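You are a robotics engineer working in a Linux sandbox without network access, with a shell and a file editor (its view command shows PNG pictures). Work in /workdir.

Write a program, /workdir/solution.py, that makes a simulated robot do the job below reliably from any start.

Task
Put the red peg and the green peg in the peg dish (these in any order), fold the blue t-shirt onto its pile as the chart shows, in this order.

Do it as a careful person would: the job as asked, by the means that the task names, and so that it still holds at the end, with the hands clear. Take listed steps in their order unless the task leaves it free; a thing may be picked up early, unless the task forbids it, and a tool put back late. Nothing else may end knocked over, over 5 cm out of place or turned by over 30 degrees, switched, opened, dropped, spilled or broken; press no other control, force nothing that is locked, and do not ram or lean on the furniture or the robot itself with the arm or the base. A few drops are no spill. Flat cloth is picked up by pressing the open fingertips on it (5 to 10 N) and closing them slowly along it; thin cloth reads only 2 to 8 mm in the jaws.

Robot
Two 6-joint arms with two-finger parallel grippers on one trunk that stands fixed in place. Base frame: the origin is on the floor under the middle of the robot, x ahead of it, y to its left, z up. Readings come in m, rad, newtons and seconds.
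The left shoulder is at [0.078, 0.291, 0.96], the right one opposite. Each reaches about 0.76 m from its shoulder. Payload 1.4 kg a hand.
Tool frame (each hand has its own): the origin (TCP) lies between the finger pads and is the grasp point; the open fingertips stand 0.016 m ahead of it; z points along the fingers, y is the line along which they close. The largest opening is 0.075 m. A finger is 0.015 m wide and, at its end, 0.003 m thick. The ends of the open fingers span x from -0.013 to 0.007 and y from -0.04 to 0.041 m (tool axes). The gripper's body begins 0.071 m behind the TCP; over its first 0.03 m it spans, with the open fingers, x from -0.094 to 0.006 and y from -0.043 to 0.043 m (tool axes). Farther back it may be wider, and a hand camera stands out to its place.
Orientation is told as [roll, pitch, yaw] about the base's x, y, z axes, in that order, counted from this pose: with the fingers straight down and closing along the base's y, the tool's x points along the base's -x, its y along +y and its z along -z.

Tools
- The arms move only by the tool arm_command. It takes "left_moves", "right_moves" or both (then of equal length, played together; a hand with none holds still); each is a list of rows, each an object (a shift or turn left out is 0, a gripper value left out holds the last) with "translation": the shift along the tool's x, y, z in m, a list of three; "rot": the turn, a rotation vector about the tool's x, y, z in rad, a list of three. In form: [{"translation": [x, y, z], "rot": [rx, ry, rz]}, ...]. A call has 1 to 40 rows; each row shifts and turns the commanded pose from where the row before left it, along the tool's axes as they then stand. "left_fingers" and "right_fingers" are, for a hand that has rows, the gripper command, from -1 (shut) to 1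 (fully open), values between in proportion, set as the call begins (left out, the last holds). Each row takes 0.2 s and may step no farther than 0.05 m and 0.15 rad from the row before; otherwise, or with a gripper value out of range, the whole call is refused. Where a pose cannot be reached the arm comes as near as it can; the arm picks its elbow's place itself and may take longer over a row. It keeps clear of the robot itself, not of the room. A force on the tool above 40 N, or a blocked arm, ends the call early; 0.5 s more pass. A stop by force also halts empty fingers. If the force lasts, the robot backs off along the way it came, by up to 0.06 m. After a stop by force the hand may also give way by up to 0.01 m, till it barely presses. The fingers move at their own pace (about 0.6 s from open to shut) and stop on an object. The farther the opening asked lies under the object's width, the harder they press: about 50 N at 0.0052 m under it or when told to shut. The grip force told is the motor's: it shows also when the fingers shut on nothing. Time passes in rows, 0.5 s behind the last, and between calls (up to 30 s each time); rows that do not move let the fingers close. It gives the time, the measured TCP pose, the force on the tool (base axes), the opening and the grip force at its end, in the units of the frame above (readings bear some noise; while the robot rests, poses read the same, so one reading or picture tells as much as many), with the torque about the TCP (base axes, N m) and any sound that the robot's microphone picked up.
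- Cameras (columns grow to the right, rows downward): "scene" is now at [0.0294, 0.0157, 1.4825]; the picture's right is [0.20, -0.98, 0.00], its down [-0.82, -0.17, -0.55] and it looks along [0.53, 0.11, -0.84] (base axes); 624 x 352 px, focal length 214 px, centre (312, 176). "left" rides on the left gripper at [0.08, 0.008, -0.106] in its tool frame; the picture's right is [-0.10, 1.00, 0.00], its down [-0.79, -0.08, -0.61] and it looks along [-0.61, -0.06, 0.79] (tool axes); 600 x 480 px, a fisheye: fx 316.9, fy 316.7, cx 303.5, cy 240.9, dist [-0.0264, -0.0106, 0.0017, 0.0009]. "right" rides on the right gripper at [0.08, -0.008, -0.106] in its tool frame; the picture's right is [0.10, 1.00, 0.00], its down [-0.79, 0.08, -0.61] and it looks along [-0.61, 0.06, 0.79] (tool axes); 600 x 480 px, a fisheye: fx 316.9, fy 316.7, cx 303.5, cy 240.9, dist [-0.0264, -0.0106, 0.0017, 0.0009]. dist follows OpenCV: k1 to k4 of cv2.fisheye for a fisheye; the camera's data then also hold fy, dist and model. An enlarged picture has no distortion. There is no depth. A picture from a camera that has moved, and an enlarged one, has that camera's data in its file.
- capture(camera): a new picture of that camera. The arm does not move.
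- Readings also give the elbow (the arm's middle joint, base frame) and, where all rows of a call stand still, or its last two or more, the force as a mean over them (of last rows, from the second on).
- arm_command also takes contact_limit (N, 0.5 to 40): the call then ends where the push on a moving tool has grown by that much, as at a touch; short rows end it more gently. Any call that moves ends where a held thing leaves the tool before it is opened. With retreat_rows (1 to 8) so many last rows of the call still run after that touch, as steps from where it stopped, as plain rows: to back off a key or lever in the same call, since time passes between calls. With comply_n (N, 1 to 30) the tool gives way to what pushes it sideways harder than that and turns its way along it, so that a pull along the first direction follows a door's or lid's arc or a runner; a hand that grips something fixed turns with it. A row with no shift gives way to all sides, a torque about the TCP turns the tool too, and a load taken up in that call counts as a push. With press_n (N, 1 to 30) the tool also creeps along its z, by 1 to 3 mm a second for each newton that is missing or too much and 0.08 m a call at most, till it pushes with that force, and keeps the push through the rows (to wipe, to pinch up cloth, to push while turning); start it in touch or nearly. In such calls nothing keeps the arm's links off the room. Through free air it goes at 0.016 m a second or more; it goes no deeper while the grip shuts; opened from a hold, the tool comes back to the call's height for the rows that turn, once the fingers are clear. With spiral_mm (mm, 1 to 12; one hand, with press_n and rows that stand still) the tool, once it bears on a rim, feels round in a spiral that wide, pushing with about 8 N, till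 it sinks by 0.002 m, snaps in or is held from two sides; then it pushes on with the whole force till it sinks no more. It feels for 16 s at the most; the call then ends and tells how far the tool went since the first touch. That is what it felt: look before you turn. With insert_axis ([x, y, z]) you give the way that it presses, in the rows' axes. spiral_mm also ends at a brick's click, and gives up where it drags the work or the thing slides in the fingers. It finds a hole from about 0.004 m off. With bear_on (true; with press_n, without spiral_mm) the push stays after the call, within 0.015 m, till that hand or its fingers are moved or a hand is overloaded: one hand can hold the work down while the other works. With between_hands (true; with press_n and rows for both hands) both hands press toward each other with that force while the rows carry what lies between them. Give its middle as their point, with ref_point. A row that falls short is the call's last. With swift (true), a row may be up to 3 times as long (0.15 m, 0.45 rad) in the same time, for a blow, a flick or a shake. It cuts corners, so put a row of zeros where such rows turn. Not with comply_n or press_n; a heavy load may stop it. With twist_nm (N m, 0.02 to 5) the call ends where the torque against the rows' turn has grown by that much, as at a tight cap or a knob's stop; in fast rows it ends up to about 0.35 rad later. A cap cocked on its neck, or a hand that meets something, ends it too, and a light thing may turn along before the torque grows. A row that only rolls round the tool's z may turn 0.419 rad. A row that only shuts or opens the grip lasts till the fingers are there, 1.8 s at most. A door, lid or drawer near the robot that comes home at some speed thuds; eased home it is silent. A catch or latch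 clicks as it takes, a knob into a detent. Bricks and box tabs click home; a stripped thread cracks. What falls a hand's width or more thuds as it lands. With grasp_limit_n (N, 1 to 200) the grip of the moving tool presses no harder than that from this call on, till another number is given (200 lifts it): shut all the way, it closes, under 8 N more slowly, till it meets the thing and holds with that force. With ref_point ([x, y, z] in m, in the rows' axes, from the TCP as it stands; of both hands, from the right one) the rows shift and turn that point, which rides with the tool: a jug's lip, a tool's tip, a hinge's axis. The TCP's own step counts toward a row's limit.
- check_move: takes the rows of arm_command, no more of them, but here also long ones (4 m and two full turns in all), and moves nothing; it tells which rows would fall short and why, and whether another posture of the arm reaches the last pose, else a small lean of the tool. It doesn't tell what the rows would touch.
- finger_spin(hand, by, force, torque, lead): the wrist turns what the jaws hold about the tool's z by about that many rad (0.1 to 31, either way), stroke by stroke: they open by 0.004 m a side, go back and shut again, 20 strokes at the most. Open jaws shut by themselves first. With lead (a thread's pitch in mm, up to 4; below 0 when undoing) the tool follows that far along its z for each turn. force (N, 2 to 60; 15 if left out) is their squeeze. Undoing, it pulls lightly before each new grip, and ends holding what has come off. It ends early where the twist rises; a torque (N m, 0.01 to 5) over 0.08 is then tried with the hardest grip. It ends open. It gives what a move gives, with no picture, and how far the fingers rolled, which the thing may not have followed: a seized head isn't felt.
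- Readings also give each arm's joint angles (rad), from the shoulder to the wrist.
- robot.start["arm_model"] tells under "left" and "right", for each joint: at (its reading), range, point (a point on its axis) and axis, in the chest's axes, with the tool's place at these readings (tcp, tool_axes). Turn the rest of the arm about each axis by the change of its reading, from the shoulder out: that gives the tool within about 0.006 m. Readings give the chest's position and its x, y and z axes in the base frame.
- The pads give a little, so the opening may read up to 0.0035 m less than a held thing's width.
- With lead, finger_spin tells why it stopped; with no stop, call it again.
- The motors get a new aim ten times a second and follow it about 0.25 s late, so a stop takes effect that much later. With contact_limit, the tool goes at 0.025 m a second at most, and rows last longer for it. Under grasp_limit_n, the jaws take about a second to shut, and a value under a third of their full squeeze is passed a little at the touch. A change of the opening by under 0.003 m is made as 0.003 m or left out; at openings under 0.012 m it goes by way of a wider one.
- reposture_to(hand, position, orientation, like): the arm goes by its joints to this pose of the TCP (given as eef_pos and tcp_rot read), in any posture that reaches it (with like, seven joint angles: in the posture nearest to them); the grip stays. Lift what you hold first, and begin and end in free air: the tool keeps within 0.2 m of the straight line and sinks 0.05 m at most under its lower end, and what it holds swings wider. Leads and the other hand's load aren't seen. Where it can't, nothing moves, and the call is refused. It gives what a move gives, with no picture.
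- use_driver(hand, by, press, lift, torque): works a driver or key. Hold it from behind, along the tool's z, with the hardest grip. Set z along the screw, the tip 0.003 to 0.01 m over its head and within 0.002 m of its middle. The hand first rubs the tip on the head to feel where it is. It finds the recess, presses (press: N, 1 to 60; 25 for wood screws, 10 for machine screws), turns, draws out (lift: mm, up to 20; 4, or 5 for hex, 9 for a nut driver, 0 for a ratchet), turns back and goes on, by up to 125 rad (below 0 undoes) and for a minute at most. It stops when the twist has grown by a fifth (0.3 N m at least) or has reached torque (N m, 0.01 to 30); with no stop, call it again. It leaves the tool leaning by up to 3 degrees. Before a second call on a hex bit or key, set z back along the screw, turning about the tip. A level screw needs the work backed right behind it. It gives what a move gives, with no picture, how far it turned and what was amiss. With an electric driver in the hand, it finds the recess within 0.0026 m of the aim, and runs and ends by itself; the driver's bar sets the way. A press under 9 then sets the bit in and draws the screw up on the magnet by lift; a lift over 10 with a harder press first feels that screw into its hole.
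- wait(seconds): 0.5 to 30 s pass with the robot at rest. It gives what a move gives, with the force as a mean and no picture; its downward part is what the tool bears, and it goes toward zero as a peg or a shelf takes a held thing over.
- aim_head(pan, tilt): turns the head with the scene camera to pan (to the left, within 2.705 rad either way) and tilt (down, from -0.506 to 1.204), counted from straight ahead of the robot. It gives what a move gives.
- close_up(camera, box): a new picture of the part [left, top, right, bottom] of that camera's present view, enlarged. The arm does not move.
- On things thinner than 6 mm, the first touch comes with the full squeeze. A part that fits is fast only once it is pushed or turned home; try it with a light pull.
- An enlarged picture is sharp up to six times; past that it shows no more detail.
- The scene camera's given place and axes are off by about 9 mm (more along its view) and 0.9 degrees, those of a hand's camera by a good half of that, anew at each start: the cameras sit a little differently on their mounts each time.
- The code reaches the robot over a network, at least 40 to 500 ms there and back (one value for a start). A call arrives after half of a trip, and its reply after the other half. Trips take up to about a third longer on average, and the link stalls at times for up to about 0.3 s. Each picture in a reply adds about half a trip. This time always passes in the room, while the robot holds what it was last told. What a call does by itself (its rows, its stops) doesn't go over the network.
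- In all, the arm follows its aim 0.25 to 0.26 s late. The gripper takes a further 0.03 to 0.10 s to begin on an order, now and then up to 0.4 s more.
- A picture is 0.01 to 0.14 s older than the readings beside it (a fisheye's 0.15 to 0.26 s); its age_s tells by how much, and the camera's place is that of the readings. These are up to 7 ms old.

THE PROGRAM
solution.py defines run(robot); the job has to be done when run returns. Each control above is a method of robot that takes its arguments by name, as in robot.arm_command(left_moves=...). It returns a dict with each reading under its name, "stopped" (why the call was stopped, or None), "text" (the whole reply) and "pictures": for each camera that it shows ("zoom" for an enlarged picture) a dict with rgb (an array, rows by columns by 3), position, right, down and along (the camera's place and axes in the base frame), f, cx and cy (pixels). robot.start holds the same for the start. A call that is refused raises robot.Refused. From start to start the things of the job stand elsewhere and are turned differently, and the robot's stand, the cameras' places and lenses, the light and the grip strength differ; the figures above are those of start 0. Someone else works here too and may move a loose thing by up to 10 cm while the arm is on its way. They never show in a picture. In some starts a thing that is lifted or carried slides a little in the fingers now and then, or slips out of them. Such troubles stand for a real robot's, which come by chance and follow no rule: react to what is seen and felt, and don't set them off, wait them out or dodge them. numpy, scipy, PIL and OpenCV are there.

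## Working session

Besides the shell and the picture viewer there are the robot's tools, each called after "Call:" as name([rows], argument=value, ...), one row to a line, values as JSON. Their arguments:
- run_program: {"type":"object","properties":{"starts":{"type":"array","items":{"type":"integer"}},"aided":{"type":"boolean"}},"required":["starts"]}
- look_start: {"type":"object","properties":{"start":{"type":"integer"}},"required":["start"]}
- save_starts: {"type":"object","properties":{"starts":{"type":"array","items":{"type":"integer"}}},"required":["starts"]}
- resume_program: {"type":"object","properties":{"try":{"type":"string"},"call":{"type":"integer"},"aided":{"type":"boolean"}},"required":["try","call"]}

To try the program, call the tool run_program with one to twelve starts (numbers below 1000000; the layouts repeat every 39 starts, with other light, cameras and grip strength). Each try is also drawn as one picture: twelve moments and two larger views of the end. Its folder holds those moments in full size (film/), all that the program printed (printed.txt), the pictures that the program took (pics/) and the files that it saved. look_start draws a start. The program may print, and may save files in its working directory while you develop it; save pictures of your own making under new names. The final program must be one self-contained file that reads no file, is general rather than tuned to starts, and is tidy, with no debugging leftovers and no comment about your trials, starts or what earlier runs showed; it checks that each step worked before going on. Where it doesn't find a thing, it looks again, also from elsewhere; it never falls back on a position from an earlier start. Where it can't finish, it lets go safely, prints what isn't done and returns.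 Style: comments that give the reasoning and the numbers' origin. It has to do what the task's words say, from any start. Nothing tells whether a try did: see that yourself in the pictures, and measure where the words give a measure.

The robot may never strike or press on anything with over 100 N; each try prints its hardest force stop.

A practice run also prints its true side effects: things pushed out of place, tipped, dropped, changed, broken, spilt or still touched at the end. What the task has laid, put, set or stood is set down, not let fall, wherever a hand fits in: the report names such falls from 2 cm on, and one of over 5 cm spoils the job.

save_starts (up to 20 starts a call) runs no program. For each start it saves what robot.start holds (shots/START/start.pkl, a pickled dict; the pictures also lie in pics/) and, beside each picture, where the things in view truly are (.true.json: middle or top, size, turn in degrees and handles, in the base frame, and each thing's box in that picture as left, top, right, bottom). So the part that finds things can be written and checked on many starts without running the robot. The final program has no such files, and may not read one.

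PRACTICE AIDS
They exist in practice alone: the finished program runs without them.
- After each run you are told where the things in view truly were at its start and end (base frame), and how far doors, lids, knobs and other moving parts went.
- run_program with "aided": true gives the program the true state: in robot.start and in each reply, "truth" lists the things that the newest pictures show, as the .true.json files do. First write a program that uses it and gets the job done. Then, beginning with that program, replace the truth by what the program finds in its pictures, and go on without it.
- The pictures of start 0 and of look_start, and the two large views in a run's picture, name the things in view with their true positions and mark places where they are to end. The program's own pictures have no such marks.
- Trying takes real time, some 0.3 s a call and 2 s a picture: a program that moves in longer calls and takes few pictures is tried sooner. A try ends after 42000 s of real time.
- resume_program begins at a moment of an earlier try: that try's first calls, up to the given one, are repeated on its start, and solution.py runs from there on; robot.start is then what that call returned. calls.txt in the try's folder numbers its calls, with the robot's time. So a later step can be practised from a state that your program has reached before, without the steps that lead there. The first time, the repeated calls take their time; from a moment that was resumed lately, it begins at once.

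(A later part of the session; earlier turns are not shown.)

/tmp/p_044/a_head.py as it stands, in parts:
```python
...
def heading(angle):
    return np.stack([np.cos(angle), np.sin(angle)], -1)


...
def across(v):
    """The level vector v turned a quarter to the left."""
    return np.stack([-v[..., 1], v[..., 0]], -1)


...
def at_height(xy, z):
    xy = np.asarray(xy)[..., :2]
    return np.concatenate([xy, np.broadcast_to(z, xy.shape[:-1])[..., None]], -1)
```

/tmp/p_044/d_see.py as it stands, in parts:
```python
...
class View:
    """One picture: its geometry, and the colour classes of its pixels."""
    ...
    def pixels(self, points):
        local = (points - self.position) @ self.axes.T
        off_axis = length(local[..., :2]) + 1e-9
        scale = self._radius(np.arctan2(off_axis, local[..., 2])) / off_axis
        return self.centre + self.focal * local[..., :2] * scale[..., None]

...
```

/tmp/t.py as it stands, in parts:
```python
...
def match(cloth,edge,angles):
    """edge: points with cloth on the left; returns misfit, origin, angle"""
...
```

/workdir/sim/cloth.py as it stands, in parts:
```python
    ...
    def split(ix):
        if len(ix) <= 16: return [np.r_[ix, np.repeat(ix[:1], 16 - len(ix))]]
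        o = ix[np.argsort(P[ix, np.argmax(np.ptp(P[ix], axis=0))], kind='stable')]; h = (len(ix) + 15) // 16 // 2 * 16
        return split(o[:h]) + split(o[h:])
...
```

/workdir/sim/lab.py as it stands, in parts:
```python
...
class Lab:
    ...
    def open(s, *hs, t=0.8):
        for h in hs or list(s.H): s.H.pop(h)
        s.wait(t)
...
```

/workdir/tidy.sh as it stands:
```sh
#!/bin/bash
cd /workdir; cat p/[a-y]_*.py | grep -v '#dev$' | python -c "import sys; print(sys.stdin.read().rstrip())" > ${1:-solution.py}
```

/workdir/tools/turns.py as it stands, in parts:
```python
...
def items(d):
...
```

```bash
cd /workdir; ./tidy.sh; cat p/i_fold.py p/j_run.py; cat runs/045_start347/log.txt | cut -c1-200 | head -30
```

```text
# ---------------------------------------------------------------- folding the shirt
INSET = 0.017           # pinches lie this far inside an edge, so that both fingertips are on the cloth
BENDS = 0.048           # the bend at a fold and that under the fingers take up this much of a flap


def fold_over(body, ways, thickness, lean, turning):
    """Carry what the hands hold over an arc, by {hand: vector}, onto cloth of some thickness.

    The ridge in the fingers stays upright while the flap turns over, so the edge ends curled back.
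    To keep that curl plain and open, the fingers lean back, and the turning hands take on the
    mirror image of their grips.
    """
    arc = np.array([[0.08, 0, 0.4], [0.24, 0, 0.8], [0.5, 0, 1], [0.77, 0.3, 0.9], [0.96, 0.7, 0.45], [1, 1, 0]])
    stops = {hand: at_height(body.tip(hand)[:2] + arc[:, :1] * way,
                             TABLE + 0.005 + arc[:, 1:] @ [thickness, np.clip(0.35 * length(way), 0.04, 0.11)])
             for hand, way in ways.items()}
    spins = [2 * wrap(bearing(ways[hand]) - bearing(body.pinched[hand][:, 1]), np.pi) * (hand in turning) for hand in BOTH]
    carry(body, stops, 0.2, [np.c_[np.minimum(np.arange(1, 7) / 4.6, 1) * spin, np.outer(lean * arc[:, 0], unit(ways[LEFT]))]
                             for spin in np.clip(spins, -1.3, 1.3)])
    look(body, 'folded'); peek(body, BOTH)  #dev


def fold_far_side(body, stage):
    """Fold the far side in by its hem corner and its sleeve, as far out on that as the hand reaches."""
    lie = Lie(stage.shirt(), stage)
    if not lie.neat:
        raise Slip('the shirt does not lie flat')
    sleeve_hand = 1 - lie.hem_hand
    corner = chord(lie.cloth, lie.at(0.12, 0.2), lie.up)[0] + 0.028 * lie.up
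    corner = chord(lie.cloth, corner, lie.out)[1] - INSET * lie.out
    spots = [lie.at(out, up) for out, up in np.linspace([0.245, 0.305], [0.18, 0.32], 8)]
    spots = [within(lie.cloth, spot, 0.02 * (k == 0)) for k, spot in enumerate(spots)]
    picks = [(spot, bearing(lie.out) + 0.6 * SIDE[sleeve_hand], 0.5) for spot in spots]
    sleeve = next((pick for pick in picks if reaches(body, sleeve_hand, *pick)), picks[-1])
    points = pinch(body, lie.cloth, {lie.hem_hand: (corner, bearing(lie.out), 0.4), sleeve_hand: sleeve})
    # Soft folds bulge, most at the shoulder, so they are made tight. A flap of less than 0.078 m springs open,
    # and a wider near side calls for a wider far one, to keep the collar in the middle.
    widths = {lie.hem_hand: np.clip((corner - lie.fold) @ lie.inward + INSET - 0.078, 0.158, 0.172),
              sleeve_hand: FOLDED_WIDTH - 0.02 + np.clip(0.6 * (lie.shoulder - FOLD + 0.005), -0.008, 0.012)}
    note('far fold: widths', widths, 'points', {hand: (point - lie.fold) @ lie.inward for hand, point in points.items()})  #dev
    fold_over(body, {hand: (BENDS - 2 * ((point - lie.fold) @ lie.inward - widths[hand])) * lie.inward
                     for hand, point in points.items()}, 0.018, 0.85, BOTH)
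    withdraw(body, BOTH)
    return lie


def lower_corners(cloth, up, inset=INSET):
    """Picks at the two corners of the end opposite to up, the one nearer to the robot first,
    each with the side on which it lies; then the way up, the width and the length."""
    middle, up, wide, long = box_of(cloth, up)
    aside = across(up) * np.sign(across(up) @ middle)
    sides = chord(cloth, middle - (long / 2 - 0.035) * up, aside)
    sides += np.outer([1, -1], aside) * np.clip((length(sides[1] - sides[0]) - 0.14) / 2, 0.01, inset)      # two hands need 0.14 m
    corners = [chord(cloth, side, up)[0] + inset * up for side in sides]
    note('box', middle, np.degrees(bearing(up)), 'size', wide, long, 'fill', area(cloth) / wide / long, 'widths', np.array([length(np.diff(chord(cloth, middle + a * long * up, aside), axis=0))[0] for a in (-0.42, -0.2, 0, 0.2, 0.38)]))  #dev
    return corners, np.sign(across(up) @ aside) * np.array([-1, 1]), middle, up, wide, long


def fold_hem_up(body, stage, lie):
    """Fold the hem of the strip up to the shoulders; the hand that has to reach across takes the near corner."""
    cloth = stage.shirt(0.008)
    corners, sides, middle, up, wide, long = lower_corners(cloth, lie.up)
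    if abs(wide - FOLDED_WIDTH) > TOLERANCE or abs(long - SHIRT_LENGTH) > 2 * TOLERANCE:
        raise Slip('the sides are not folded in neatly')
    hands = (1 - lie.hem_hand, lie.hem_hand)
    # The jaws close across the corners; the near ones more aslant, which turns their camera away from the trunk.
    picks = ((corners[0], bearing(up) - 0.82 * sides[0], 0.27), (corners[1], bearing(up) - 0.6 * sides[1], 0.4))
    points = pinch(body, cloth, dict(zip(hands, picks)), TABLE + 0.006)
    fold_over(body, {hand: (2 * (middle - points[hand]) @ up - BENDS) * up + 0.004 * side * across(up)
                     for hand, side in zip(hands, sides)}, 0.022, 0.0, [lie.hem_hand])
    withdraw(body, BOTH, [0.06 * up] * 2)
    return up


def folded(stage, up):
    """Map, middle and way to the collar of the folded shirt, if it has the chart's size."""
    cloth = stage.shirt(0.012)
    middle, up, wide, long = box_of(cloth, up)
    note('package', middle, np.degrees(bearing(up)), 'size', wide, long, 'fill', area(cloth) / wide / long)  #dev
    # The head also sees the near side of the layers, which adds some 0.008 m.
    sizes = np.array([wide, long]) - 0.008 * np.abs(np.array([across(up), up]) @ unit(middle))
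    if np.max(np.abs(sizes - [FOLDED_WIDTH, FOLDED_LENGTH])) > TOLERANCE:
        raise Slip('the shirt is not folded to size')
    return cloth, middle, up


def turn_round(body, stage, up):
    """Slide the folded shirt round till its collar points at the robot and both hands reach its fold.

    It goes to the left as far as it can, up to 0.11 m, which leaves room for the pile beside it.
    """
    goals = stage.spots()
    tips = placed(np.array([[0.1, 0.07], [0.1, -0.07]]), goals, np.full(len(goals), bearing(stage.out)))
    goal = goals[np.argmin(0.2 * length(goals - [0.39, 0.11]) + beyond(0.1 - sample(stage.table.depth, goals))
                           + beyond(0.165 - sample(distance_to(stage.table.chart), goals))
                           + beyond(length(tips - WAIST[:, :2]) - PINCH_REACH).sum(-1))]
    for _ in range(2):
        _, middle, up = folded(stage, up)
        if length(middle - goal) < 0.025 and up @ stage.out < -0.985:
            return
        draw(body, (middle, bearing(-up)), (goal, bearing(stage.out)), TABLE + 0.008, 8.0)
        up = -stage.out


def fetch_pile(stage, package):
    """Draw the pile to where both hands reach over it, as near to its own place as can be.

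    Nearer to the robot than 0.39 m, no hand would get behind it to push it back.
    """
    pile, free = stage.pile, np.minimum(distance_to(package | stage.dish.map), stage.table.depth + 0.04)

    def cost(middle, angle):
        gap = sample(free, placed(pile.border[::4], middle, angle)).min(-1)
        tips = placed(np.outer(SIDE, [0, 0.075]) + [0.09, 0], middle, angle)
        return (0.05 * pile.from_home(middle, angle) + 0.3 * beyond(np.abs(wrap(angle - bearing(stage.out))) - 0.2)
                + 2 * beyond(0.04 - gap) + 2 * beyond(0.39 - middle[..., 0])
                + 0.6 * beyond(length(tips - WAIST[:, :2]) - PINCH_REACH).sum(-1)
                + beyond(0.13 - sample(distance_to(stage.table.chart), tips)).sum(-1))

    pile.beside = package
    pile.locate()
    pile.drag(cost)
    pile.beside = np.zeros(MAP_SHAPE, bool)


def put_on_pile(body, stage):
    """Hang the folded shirt up by its fold and lay it on the pile from the collar on, which turns it over."""
    pile, cloth = stage.pile, folded(stage, -stage.out)[0]
    fetch_pile(stage, cloth)
    corners, sides, middle, up, _, long = lower_corners(cloth, -stage.out, 0.021)
    # The outer fingers come down beside the fold, so that the jaws take all its layers.
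    points = pinch(body, cloth, {hand: (corners[np.argmin(sides * SIDE[hand])] - 0.014 * up, bearing(up), 0.12)
                                 for hand in BOTH}, TABLE + 0.012, 8.0, spin=0.8, trust=0.025)
    check_hold(body, BOTH, ONE_PLY)
    # The arms' readings turn what they hand from pinch to pile by 0.04 rad to the right.
    collar, hung = heading(pile.angle + 0.04), long - 0.02
    note('hung', hung, 'spread', spread_of(body), 'points', points); look(body, 'pinched')  #dev
    # Each stop is a way toward the collar, a height, and the lean of the fingers. The collar comes
    # down just beyond the pile and is drawn up onto it, so that it cannot roll under.
    rise = np.array([[0.008, TABLE + 0.06, 0.1], [0.04, TABLE + 0.16, 0.3], [0.07, PILE_TOP + hung + 0.04, 0.5]])
    fall = np.array([[0.245, hung + 0.04, 0.6], [0.245, hung - 0.025, 0.6], [0.19, hung - 0.055, 0.6],
                     [0.125, 0.1, 0.7], [0.075, 0.05, 0.8], [0.035, 0.02, 0.8], [0.0, 0.012, 0.8]])
    tips, stops = np.array([body.tip(hand)[:2] for hand in BOTH]), {}
    for hand, tip in enumerate(tips):
        # Turning over mirrors the grips: the one that is farther from the fold ends farther toward the collar.
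        grip, parting = tip - tips.mean(0), 0.005 * SIDE[hand]              # parting keeps the fold taut
        aside = (middle - (points[LEFT] + points[RIGHT]) / 2 - grip) @ across(up) + parting
        end = pile.middle + body.mean_offset() + aside * across(collar) + (0.014 + grip @ up - long / 2) * collar
        stops[hand] = np.vstack([at_height(tip + rise[:, :1] * up - 0.8 * parting * across(up), rise[:, 1]),
                                 at_height(end + fall[:, :1] * collar, PILE_TOP + fall[:, 1])])
    wrists = np.vstack([np.c_[np.zeros(len(rise)), rise[:, 2:] * up],
                        np.c_[np.full(len(fall), wrap(pile.angle - bearing(-up))), -fall[:, 2:] * collar]])
    with body.room.touching('pile'):
        # In two moves, between which it stops swinging.
        carry(body, {hand: stop[:4] for hand, stop in stops.items()}, 0.22, [wrists[:4]] * 2)
        body.pinched = [leaned(axes, wrists[3, 1:]) for axes in body.pinched]
        look(body, 'package'); peek(body, BOTH)  #dev
        carry(body, {hand: stop[4:] for hand, stop in stops.items()}, 0.2, [wrists[4:] - wrists[3]] * 2)
        look(body, 'package'); note('ends', stops[LEFT][-1], stops[RIGHT][-1])  #dev
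        withdraw(body, BOTH)
    pile.top = PILE_TOP + 0.025
    body.room.put('pile', pile.map, pile.top)
    slabs(body)  #dev


def on_pile(body, pile):
    """Whether the shirt lies on the pile with its print up, the same way round, and within its edges."""
    view = body.scene(pile.middle + 0.19 * heading(np.arange(8) * np.pi / 4))
    tell(body, 'ONPILE')  #dev
    cloth = cloth_map(view, PILE_TOP) & grown(pile.map, 0.08)
    wide, long = box_of(cloth, heading(pile.angle))[2:]
    middle, up = box_of(cloth, heading(pile.angle))[:2]  #dev
    suns = [(sun - pile.middle, wrap(angle - pile.angle)) for sun, angle in find_prints(view, pile.top)]
    note('on pile: pile', pile.middle, np.degrees(pile.angle), 'box', middle - pile.middle, np.degrees(wrap(bearing(up) - pile.angle)), wide, long, 'fill', area(cloth) / wide / long, 'suns', suns)  #dev
    # Seen from the head, a well laid shirt and its pile are some 0.02 m wider and longer than the chart says.
    return (area(cloth) > 0.96 * wide * long and wide < FOLDED_WIDTH + 0.035 and long < FOLDED_LENGTH + 0.042
            and any(length(shift) < 0.032 and abs(turn) < 0.17 for shift, turn in suns))


def take_off_pile(body, stage):
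    """Lift the shirt off the pile by its middle, and set it down where the stage is most open."""
    pile, spots = stage.pile, stage.spots()
    spot = spots[np.argmax(sample(stage.free(pile.map, stage.dish.map), spots) - 0.3 * length(spots - stage.middle))]
    with body.room.touching('pile'):
        pinch(body, pile.map, {LEFT: (pile.middle, pile.angle, np.pi / 2)}, PILE_TOP + 0.012)
        lift(body, {LEFT: pile.middle}, 0.35)
        lift(body, {LEFT: spot - 0.05 * stage.along}, 0.45)
    lay(body, {LEFT: spot + 0.05 * stage.along}, stage.along, 0.28, 0.1, 0.035)
    withdraw(body, BOTH)
    pile.top = PILE_TOP
    pile.locate()


def with_retry(step, body, stage, *more):
    """Each step first checks how the shirt lies, so one that slipped can simply be begun again."""
    for last in (False, False, True):
        try:
            return step(body, stage, *more)
        except Slip as slip:
            note('SLIP', slip)  #dev
            put_down(body, stage)
            if last:
                raise


def fold_shirt(body, stage):
    while body.time_left() > FINISHING:
        stage.clear()
        spread_out(body, stage)
        try:
            lie = with_retry(fold_far_side, body, stage)
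            up = with_retry(fold_hem_up, body, stage, lie)
            turn_round(body, stage, up)
            with_retry(put_on_pile, body, stage)
        except Slip:
            continue
        if on_pile(body, stage.pile):
            return
        if body.time_left() < SPREADING + FINISHING:
            raise Trouble('the shirt does not lie square on its pile')
        with_retry(take_off_pile, body, stage)
    raise Trouble('the shirt is not folded')


# ---------------------------------------------------------------- the job
def run(robot):
    body, stage, left_to_do = Body(robot), None, ['the pegs into the dish', 'the shirt onto its pile']
    try:
        table = Table(body)
        put_pegs(body, table)
        del left_to_do[0]
        stage = Stage(body, table)
        fold_shirt(body, stage)
        del left_to_do[0]
    except (Trouble, robot.Refused) as trouble:
        print(f'Not done: {" and ".join(left_to_do)}, since {trouble}.')
        note(_tb.format_exc())  #dev
    try:
        if stage:
            put_down(body, stage)
            stage.restore()
        body.park()
    except (Trouble, robot.Refused) as trouble:
        print(f'Not done: tidying up, since {trouble}.')
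        note(_tb.format_exc())  #dev
    note('ALL DONE', left_to_do); slabs(body)  #dev


   # mount 0 [-11.174  -2.578   4.801]
   # mount 1 [ 5.943  3.466 -1.323]
   # transit fault 0.0
  1 t=1.8 cpu 0.2 real 5 arm_command left_moves=4 right_moves=4 swift=True
      l p=[0.162 0.473 1.038] F=[-0.7, -1.6, -2.8] w=0.075
      r p=[ 0.16  -0.475  1.042] F=[0.7, -0.6, 1.7] w=0.075
   # lag mm [ 1.  4. -4.] [ 0. -6.  2.] mrad [ -2. -14.  -5.  14.  -7.  -5.] [ 5. -1.  9. 13. -6. 16.]
  2 t=3.1 cpu 0.0 real 3 aim_head pan=0.0 tilt=1.0
  3 t=None cpu 0.0 real 1 capture camera=scene
  4 t=None cpu 1.3 real 4 close_up camera=scene box=[246, 128, 459, 217]
  5 t=None cpu 0.6 real 3 close_up camera=scene box=[336, 111, 485, 237]
   # pile [ 0.556 -0.356] 29.4726 misfit 0.0056
  6 t=None cpu 0.5 real 3 close_up camera=scene box=[120, 117, 273, 248]
   # dish [0.523 0.412] 90.7162 misfit 0.0063
   # stage [0.39 0.  ] -0.0 cost 0.0357
   # TRUE []
  7 t=None cpu 0.5 real 4 close_up camera=scene box=[336, 111, 485, 237]
   # pile [ 0.556 -0.356] 29.4726 misfit 0.0055
   # drag goal [ 0.396 -0.216] 6.5543 cost 0.2462 -> 0.0337
   # drag hand 1 cost 0.1215
   # transit fault 0.0
  8 t=9.9 cpu 1.1 real 8 arm_command right_moves=6 right_fingers=1.0 swift=True
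      r p=[ 0.551 -0.352  0.855] F=[-6.8, 0.7, -0.5] w=0.075
   # lag mm [-3.  4. -0.] mrad [ -4.  45. -87.  52.   7.  -6.]
   # lead fault 0.0002
  9 t=12.7 cpu 0.0 real 17 arm_command right_moves=9
      r p=[ 0.551 -0.355  0.79 ] F=[-0.7, 0.7, 12.4] w=0.075
   # lag mm [29. -4. 46.] mrad [ -3.  78.  43.  -3. -13.  -3.]
 10 t=15.5 cpu 0.0 real 19 arm_command right_moves=11
      r p=[ 0.394 -0.217  0.783] F=[5.2, -1.8, 6.5] w=0.075
```

View /workdir/runs/045_start347/film.png

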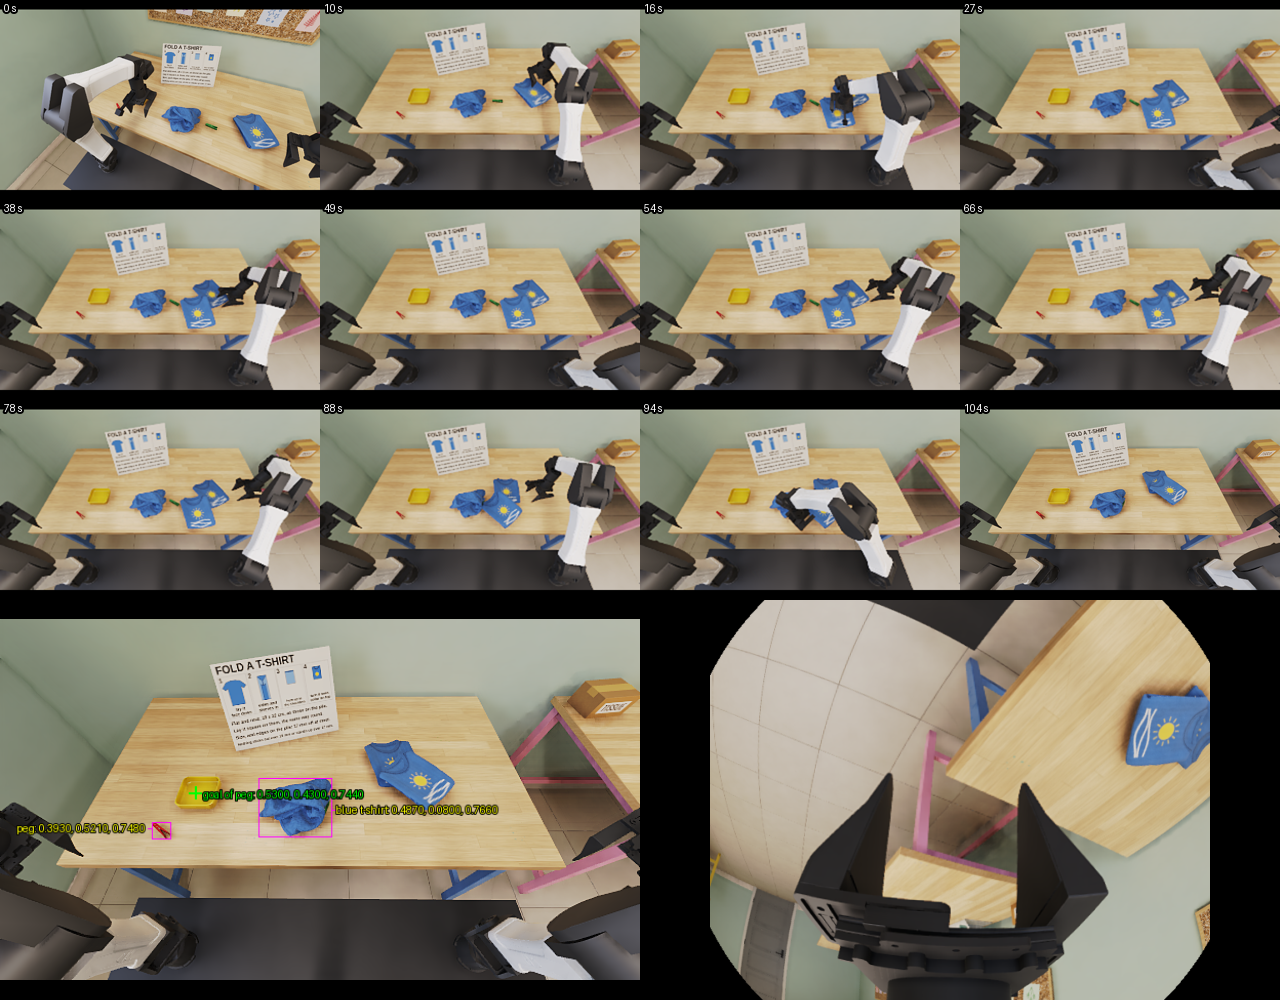

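```bash
cd /workdir; python - <<'E'
import glob,re,collections
runs=collections.defaultdict(list)
for f in sorted(glob.glob('keep/*/log.txt')):
    t=0;real=0
    for l in open(f):
        m=re.match(r'\s*\d+ t=(\S+) cpu (\S+) real (\d+)',l)
        if m:
            if m[1]!='None': t=float(m[1])
            real+=int(m[3])
    runs[f[5:8]].append((f.split('start')[1].split('/')[0],round(t),real))
for k,v in runs.items():
    if int(k)>=25: print(k,len(v),[(a,b,c,round(c/max(b,1),1)) for a,b,c in v][:12])
E
cat /tmp/ends.py; python /tmp/ends.py view/a.png keep/044_*
```

```text
039 12 [('105', 473, 9615, 20.3), ('110', 205, 655, 3.2), ('112', 428, 8706, 20.3), ('78', 98, 353, 3.6), ('79', 547, 9519, 17.4), ('80', 390, 8674, 22.2), ('81', 333, 5947, 17.9), ('84', 462, 8750, 18.9), ('85', 515, 9558, 18.6), ('90', 423, 8695, 20.6), ('94', 511, 9498, 18.6), ('96', 430, 8620, 20.0)]
040 12 [('117', 430, 9143, 21.3), ('118', 461, 9168, 19.9), ('120', 451, 9217, 20.4), ('122', 450, 9234, 20.5), ('123', 411, 9245, 22.5), ('126', 515, 9913, 19.2), ('127', 418, 9141, 21.9), ('130', 485, 9705, 20.0), ('131', 313, 5674, 18.1), ('134', 462, 9229, 20.0), ('138', 375, 9162, 24.4), ('149', 559, 9222, 16.5)]
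041 12 [('160', 447, 7904, 17.7), ('163', 370, 9025, 24.4), ('164', 407, 8930, 21.9), ('167', 426, 8291, 19.5), ('171', 384, 9052, 23.6), ('175', 284, 5042, 17.8), ('176', 408, 8979, 22.0), ('180', 419, 8942, 21.3), ('181', 312, 6016, 19.3), ('186', 406, 9152, 22.5), ('192', 499, 9852, 19.7), ('193', 391, 9874, 25.3)]
042 12 [('195', 231, 9432, 40.8), ('197', 234, 9501, 40.6), ('207', 358, 10294, 28.8), ('211', 315, 10398, 33.0), ('213', 256, 10453, 40.8), ('221', 203, 9468, 46.6), ('222', 233, 9436, 40.5), ('223', 221, 9506, 43.0), ('226', 253, 10418, 41.2), ('229', 246, 10312, 41.9), ('230', 246, 9448, 38.4), ('233', 302, 10330, 34.2)]
044 12 [('16822', 297, 5860, 19.7), ('175514', 300, 4765, 15.9), ('270005', 434, 9691, 22.3), ('308036', 343, 6349, 18.5), ('41261', 316, 4682, 14.8), ('511282', 465, 9614, 20.7), ('637069', 435, 7708, 17.7), ('649520', 401, 7402, 18.5), ('75517', 269, 4994, 18.6), ('813325', 347, 5328, 15.4), ('850668', 421, 8859, 21.0), ('912780', 290, 4796, 16.5)]
045 12 [('313', 85, 295, 3.5), ('314', 39, 272, 7.0), ('321', 55, 284, 5.2), ('322', 71, 281, 4.0), ('324', 96, 532, 5.5), ('336', 67, 253, 3.8), ('340', 61, 246, 4.0), ('343', 52, 231, 4.4), ('344', 221, 592, 2.7), ('346', 67, 354, 5.3), ('347', 104, 404, 3.9), ('383', 184, 525, 2.9)]
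import glob,cv2,numpy as np,json,re,sys
sys.path.insert(0,'/workdir/tools'); import prog
G=globals(); prog.use(G,'h')
def load(f):
    j=json.load(open(f[:-4]+'.json')); j['rgb']=cv2.imread(f)[...,::-1]; return View(j)
def top(v,c,z=0.795,r=0.18,n=300):
    g=np.stack(np.meshgrid(np.linspace(r,-r,n),np.linspace(r,-r,n),indexing='ij'),-1)+c
    w=v.pixels(at_height(g,z)).astype(np.float32); return cv2.remap(np.ascontiguousarray(v.rgb[...,::-1]),w,None,cv2.INTER_LINEAR)
out=[]
for d in sys.argv[2:]:
    L=open(d+'/log.txt').read().split('\n'); ii=[k for k,l in enumerate(L) if '# on pile' in l]
    if not ii: continue
    i=ii[-1]; c=np.array([float(x) for x in re.findall(r'-?\d+\.\d*',L[i])[:2]])
    z=sorted(glob.glob(d+'/pics/*zoom*.png')); after=sum('close_up' in l for l in L[i:])
    k=len(z)-1-after; last=[l for l in L[i:] if '# pile [' in l]; c2=np.array([float(x) for x in re.findall(r'-?\d+\.\d*',last[-1])[:2]]) if last else c
    dish=0
    for l in L[::-1]:
        if '# pile [' in l or '# on pile' in l: break
        dish+='close_up' in l
    a=top(load(z[k]),c); b=top(load(z[len(z)-1-dish]),c2); cv2.putText(a,d.split('start')[1],(4,16),0,0.55,(0,0,255),2); out.append(np.hstack([a,b]))
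while len(out)%2: out.append(0*out[0])
cv2.imwrite(sys.argv[1],np.vstack([np.hstack(out[k:k+2]) for k in range(0,len(out),2)]))
```

View /workdir/view/a.png

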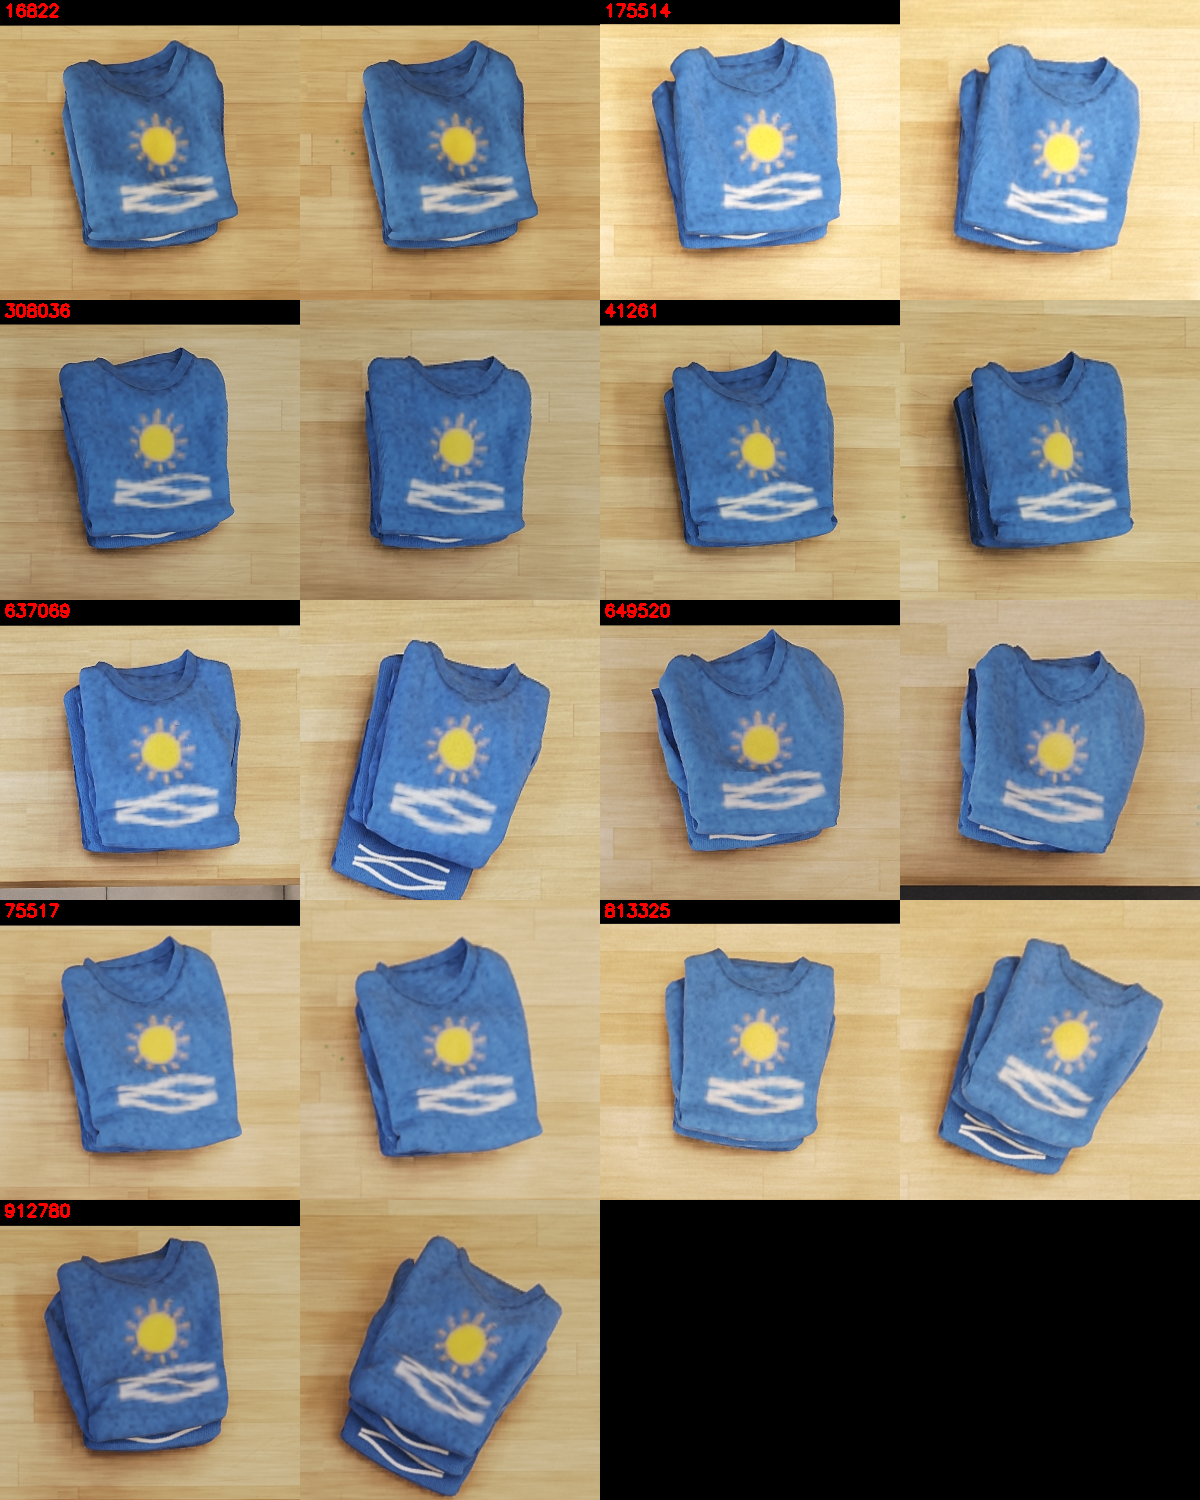

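```bash
cd /workdir; cat > /tmp/stages.py <<'E'
import glob,cv2,numpy as np,json,re,sys
sys.path.insert(0,'/workdir/tools'); import prog
G=globals(); prog.use(G,'h')
def load(f):
    j=json.load(open(f[:-4]+'.json')); j['rgb']=cv2.imread(f)[...,::-1]; return View(j)
def top(v,c,ang,z,r,n=300):
    g=np.stack(np.meshgrid(np.linspace(r,-r,n),np.linspace(r,-r,n),indexing='ij'),-1)
    g=c+g[...,:1]*heading(ang)+g[...,1:]*across(heading(ang))
    w=v.pixels(at_height(g,z)).astype(np.float32); return cv2.remap(np.ascontiguousarray(v.rgb[...,::-1]),w,None,cv2.INTER_LINEAR)
rows=[]
for d in sys.argv[2:]:
    L=open(d+'/log.txt').read().split('\n'); z=sorted(glob.glob(d+'/pics/*zoom*.png'))
    def pic(i): return load(z[sum(' close_up' in l for l in L[:i])-1])
    num=lambda s:[float(x) for x in re.findall(r'-?\d+\.\d*',s)]
    e=[k for k,l in enumerate(L) if '# on pile' in l][-1]
    f=[k for k,l in enumerate(L[:e]) if '# far fold' in l][-1]
    b=[k for k in range(f,e) if '# box' in L[k]][0]; ps=[k for k in range(f,e) if '# package' in L[k]]
    print(d); [print('  ',L[k][:220]) for k in [f,b]+ps+[e]]
    B=num(L[b]); t=[top(pic(b),np.array(B[:2]),np.radians(B[2]),0.748,0.23)]
    for k in (ps[0],ps[-1]):
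        P=num(L[k]); t.append(top(pic(k),np.array(P[:2]),np.radians(P[2]),0.752,0.16))
    P=num(L[e]); t.append(top(pic(e),np.array(P[:2]),np.radians(P[2]),0.795,0.16))
    cv2.putText(t[0],d.split('start')[1],(4,16),0,0.55,(0,0,255),2); rows.append(np.hstack(t))
cv2.imwrite(sys.argv[1],np.vstack(rows))
E
python /tmp/stages.py view/a.png keep/044_start{175514,649520,912780,637069,813325}; python /tmp/stages.py view/b.png keep/044_start{16822,308036,41261,75517}
```

```text
keep/044_start175514
      # far fold: widths {1: np.float64(0.158), 0: np.float64(0.15817631445216052)} points {1: np.float64(0.20637095896675028), 0: np.float64(0.29894401452329367)}
      # box [ 0.353 -0.039] 84.7288 size 0.1798 0.42 fill 1.0003 widths [0.176 0.182 0.181 0.18  0.176]
      # package [0.374 0.09 ] 91.6043 size 0.2005 0.2033 fill 0.9899
      # package [0.39  0.106] 175.4163 size 0.1943 0.2152 fill 0.983
      # package [0.39  0.106] 175.4163 size 0.1942 0.2153 fill 0.9829
      # on pile: pile [ 0.382 -0.192] 7.94 box [ 0.009 -0.004] -1.1459 0.2084 0.2361 fill 0.9833 suns [(array([ 0.003, -0.014]), np.float64(0.016551555221726577))]
keep/044_start649520
      # far fold: widths {1: np.float64(0.158), 0: np.float64(0.1614962164443528)} points {1: np.float64(0.20291345896345717), 0: np.float64(0.2989000693827946)}
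      # box [ 0.374 -0.034] 86.7914 size 0.1733 0.4211 fill 0.9964 widths [0.166 0.168 0.171 0.174 0.187]
      # package [0.383 0.066] 83.9266 size 0.1932 0.2116 fill 0.9909
      # package [0.393 0.104] 174.8434 size 0.1892 0.2249 fill 0.9849
      # package [0.392 0.104] 174.8434 size 0.1892 0.2252 fill 0.9844
      # on pile: pile [ 0.388 -0.183] 8.3026 box [ 0.012 -0.008] 2.2918 0.2108 0.2385 fill 0.9703 suns [(array([ 0.  , -0.01]), np.float64(0.09786378327609047))]
keep/044_start912780
      # far fold: widths {1: np.float64(0.1713884831331982), 0: np.float64(0.152)} points {1: np.float64(0.22569504251685749), 0: np.float64(0.2990904975071583)}
      # box [ 0.372 -0.029] 90.2865 size 0.1729 0.4229 fill 0.9935 widths [0.183 0.175 0.167 0.169 0.165]
      # package [0.38 0.09] 86.8487 size 0.1905 0.21 fill 0.9913
      # package [0.372 0.111] 171.4056 size 0.1888 0.2229 fill 0.9886
      # package [0.372 0.111] 171.4056 size 0.1889 0.2228 fill 0.9885
      # on pile: pile [ 0.433 -0.161] 6.0305 box [0.005 0.009] 2.8648 0.2001 0.2364 fill 0.9728 suns [(array([ 0.013, -0.005]), np.float64(0.10919208682074455))]
keep/044_start637069
      # far fold: widths {1: np.float64(0.158), 0: np.float64(0.16197825309098574)} points {1: np.float64(0.196068029212193), 0: np.float64(0.2845481287927436)}
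      # box [ 0.393 -0.048] 86.6195 size 0.1681 0.4314 fill 1.0002 widths [0.162 0.163 0.165 0.169 0.179]
      # package [0.399 0.055] 89.4843 size 0.1791 0.218 fill 0.9954
      # package [0.387 0.098] 177.1352 size 0.1776 0.2283 fill 0.993
      # package [0.387 0.098] 177.1352 size 0.1776 0.2283 fill 0.9933
      # on pile: pile [ 0.42  -0.152] 6.4936 box [-0.001 -0.009] -3.4377 0.199 0.2282 fill 0.9953 suns [(array([-0.01 , -0.011]), np.float64(-0.0018230234700484793))]
keep/044_start813325
      # far fold: widths {1: np.float64(0.158), 0: np.float64(0.15215368294600007)} points {1: np.float64(0.203496115136292), 0: np.float64(0.2948575749636314)}
      # box [ 0.382 -0.015] 86.4477 size 0.1602 0.4104 fill 1.0014 widths [0.161 0.157 0.156 0.16  0.165]
      # package [0.394 0.092] 89.3125 size 0.1788 0.2096 fill 0.9925
      # package [0.373 0.109] 169.1138 size 0.1708 0.2166 fill 0.995
      # package [0.379 0.109] 177.1352 size 0.17 0.2167 fill 0.9948
      # on pile: pile [ 0.411 -0.161] -6.5173 box [0.004 0.   ] 0.573 0.1899 0.2251 fill 0.9757 suns [(array([ 0.004, -0.008]), np.float64(0.05200766321010564))]
keep/044_start16822
      # far fold: widths {1: np.float64(0.17026278423501878), 0: np.float64(0.1580579463553359)} points {1: np.float64(0.2239048009911466), 0: np.float64(0.2996736167434217)}
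      # box [ 0.382 -0.035] 86.7914 size 0.1767 0.4165 fill 0.9976 widths [0.172 0.181 0.173 0.173 0.177]
      # package [0.394 0.064] 85.0726 size 0.1887 0.2011 fill 0.995
      # package [0.381 0.105] 167.9679 size 0.1799 0.2099 fill 0.9955
      # package [0.386 0.108] 178.2811 size 0.1792 0.2105 fill 0.9943
      # on pile: pile [ 0.405 -0.191] 5.363 box [ 0.006 -0.002] 2.2918 0.1882 0.2283 fill 0.9926 suns [(array([-0.001, -0.007]), np.float64(0.0561266266640601))]
keep/044_start308036
      # far fold: widths {1: np.float64(0.15865693260918434), 0: np.float64(0.15603291526184015)} points {1: np.float64(0.21162875676361528), 0: np.float64(0.28244033839686405)}
      # box [ 0.389 -0.03 ] 85.7028 size 0.1742 0.4078 fill 1.0009 widths [0.167 0.176 0.17  0.174 0.178]
      # package [0.403 0.063] 81.6921 size 0.1881 0.2052 fill 0.9943
      # package [0.405 0.102] 178.2811 size 0.1798 0.2185 fill 0.9962
      # package [0.405 0.102] 178.2811 size 0.1798 0.2185 fill 0.996
      # on pile: pile [ 0.396 -0.206] 9.0803 box [ 0.008 -0.003] -1.7189 0.1909 0.2254 fill 0.9873 suns [(array([ 0.002, -0.005]), np.float64(-0.09757069898937987))]
keep/044_start41261
      # far fold: widths {1: np.float64(0.158), 0: np.float64(0.15859271938101385)} points {1: np.float64(0.20350004688078263), 0: np.float64(0.2929329408644556)}
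      # box [ 0.382 -0.017] 85.359 size 0.1678 0.4196 fill 1.0007 widths [0.166 0.163 0.166 0.166 0.174]
      # package [0.393 0.083] 85.932 size 0.1835 0.2076 fill 0.9956
      # package [0.397 0.106] 173.1245 size 0.179 0.2187 fill 0.9962
      # package [0.397 0.106] 173.1245 size 0.1791 0.2187 fill 0.9966
      # on pile: pile [ 0.403 -0.185] 6.2115 box [ 0.002 -0.007] -0.573 0.1905 0.2187 fill 0.9969 suns [(array([-0.008, -0.007]), np.float64(0.03876347802987912))]
keep/044_start75517
      # far fold: widths {1: np.float64(0.16785254332150706), 0: np.float64(0.160882289806748)} points {1: np.float64(0.2214344447592479), 0: np.float64(0.31294820819783015)}
      # box [ 0.381 -0.04 ] 86.8487 size 0.1733 0.4188 fill 0.9983 widths [0.167 0.175 0.171 0.173 0.174]
      # package [0.394 0.056] 89.1406 size 0.1947 0.2223 fill 0.9809
      # package [0.379 0.102] 166.249 size 0.1845 0.235 fill 0.9889
      # package [0.384 0.108] 177.1352 size 0.183 0.2357 fill 0.9891
      # on pile: pile [ 0.417 -0.175] 7.0641 box [ 0.006 -0.003] 0.573 0.1943 0.2391 fill 0.9949 suns [(array([-0.001, -0.006]), np.float64(0.08964164003003239))]
```

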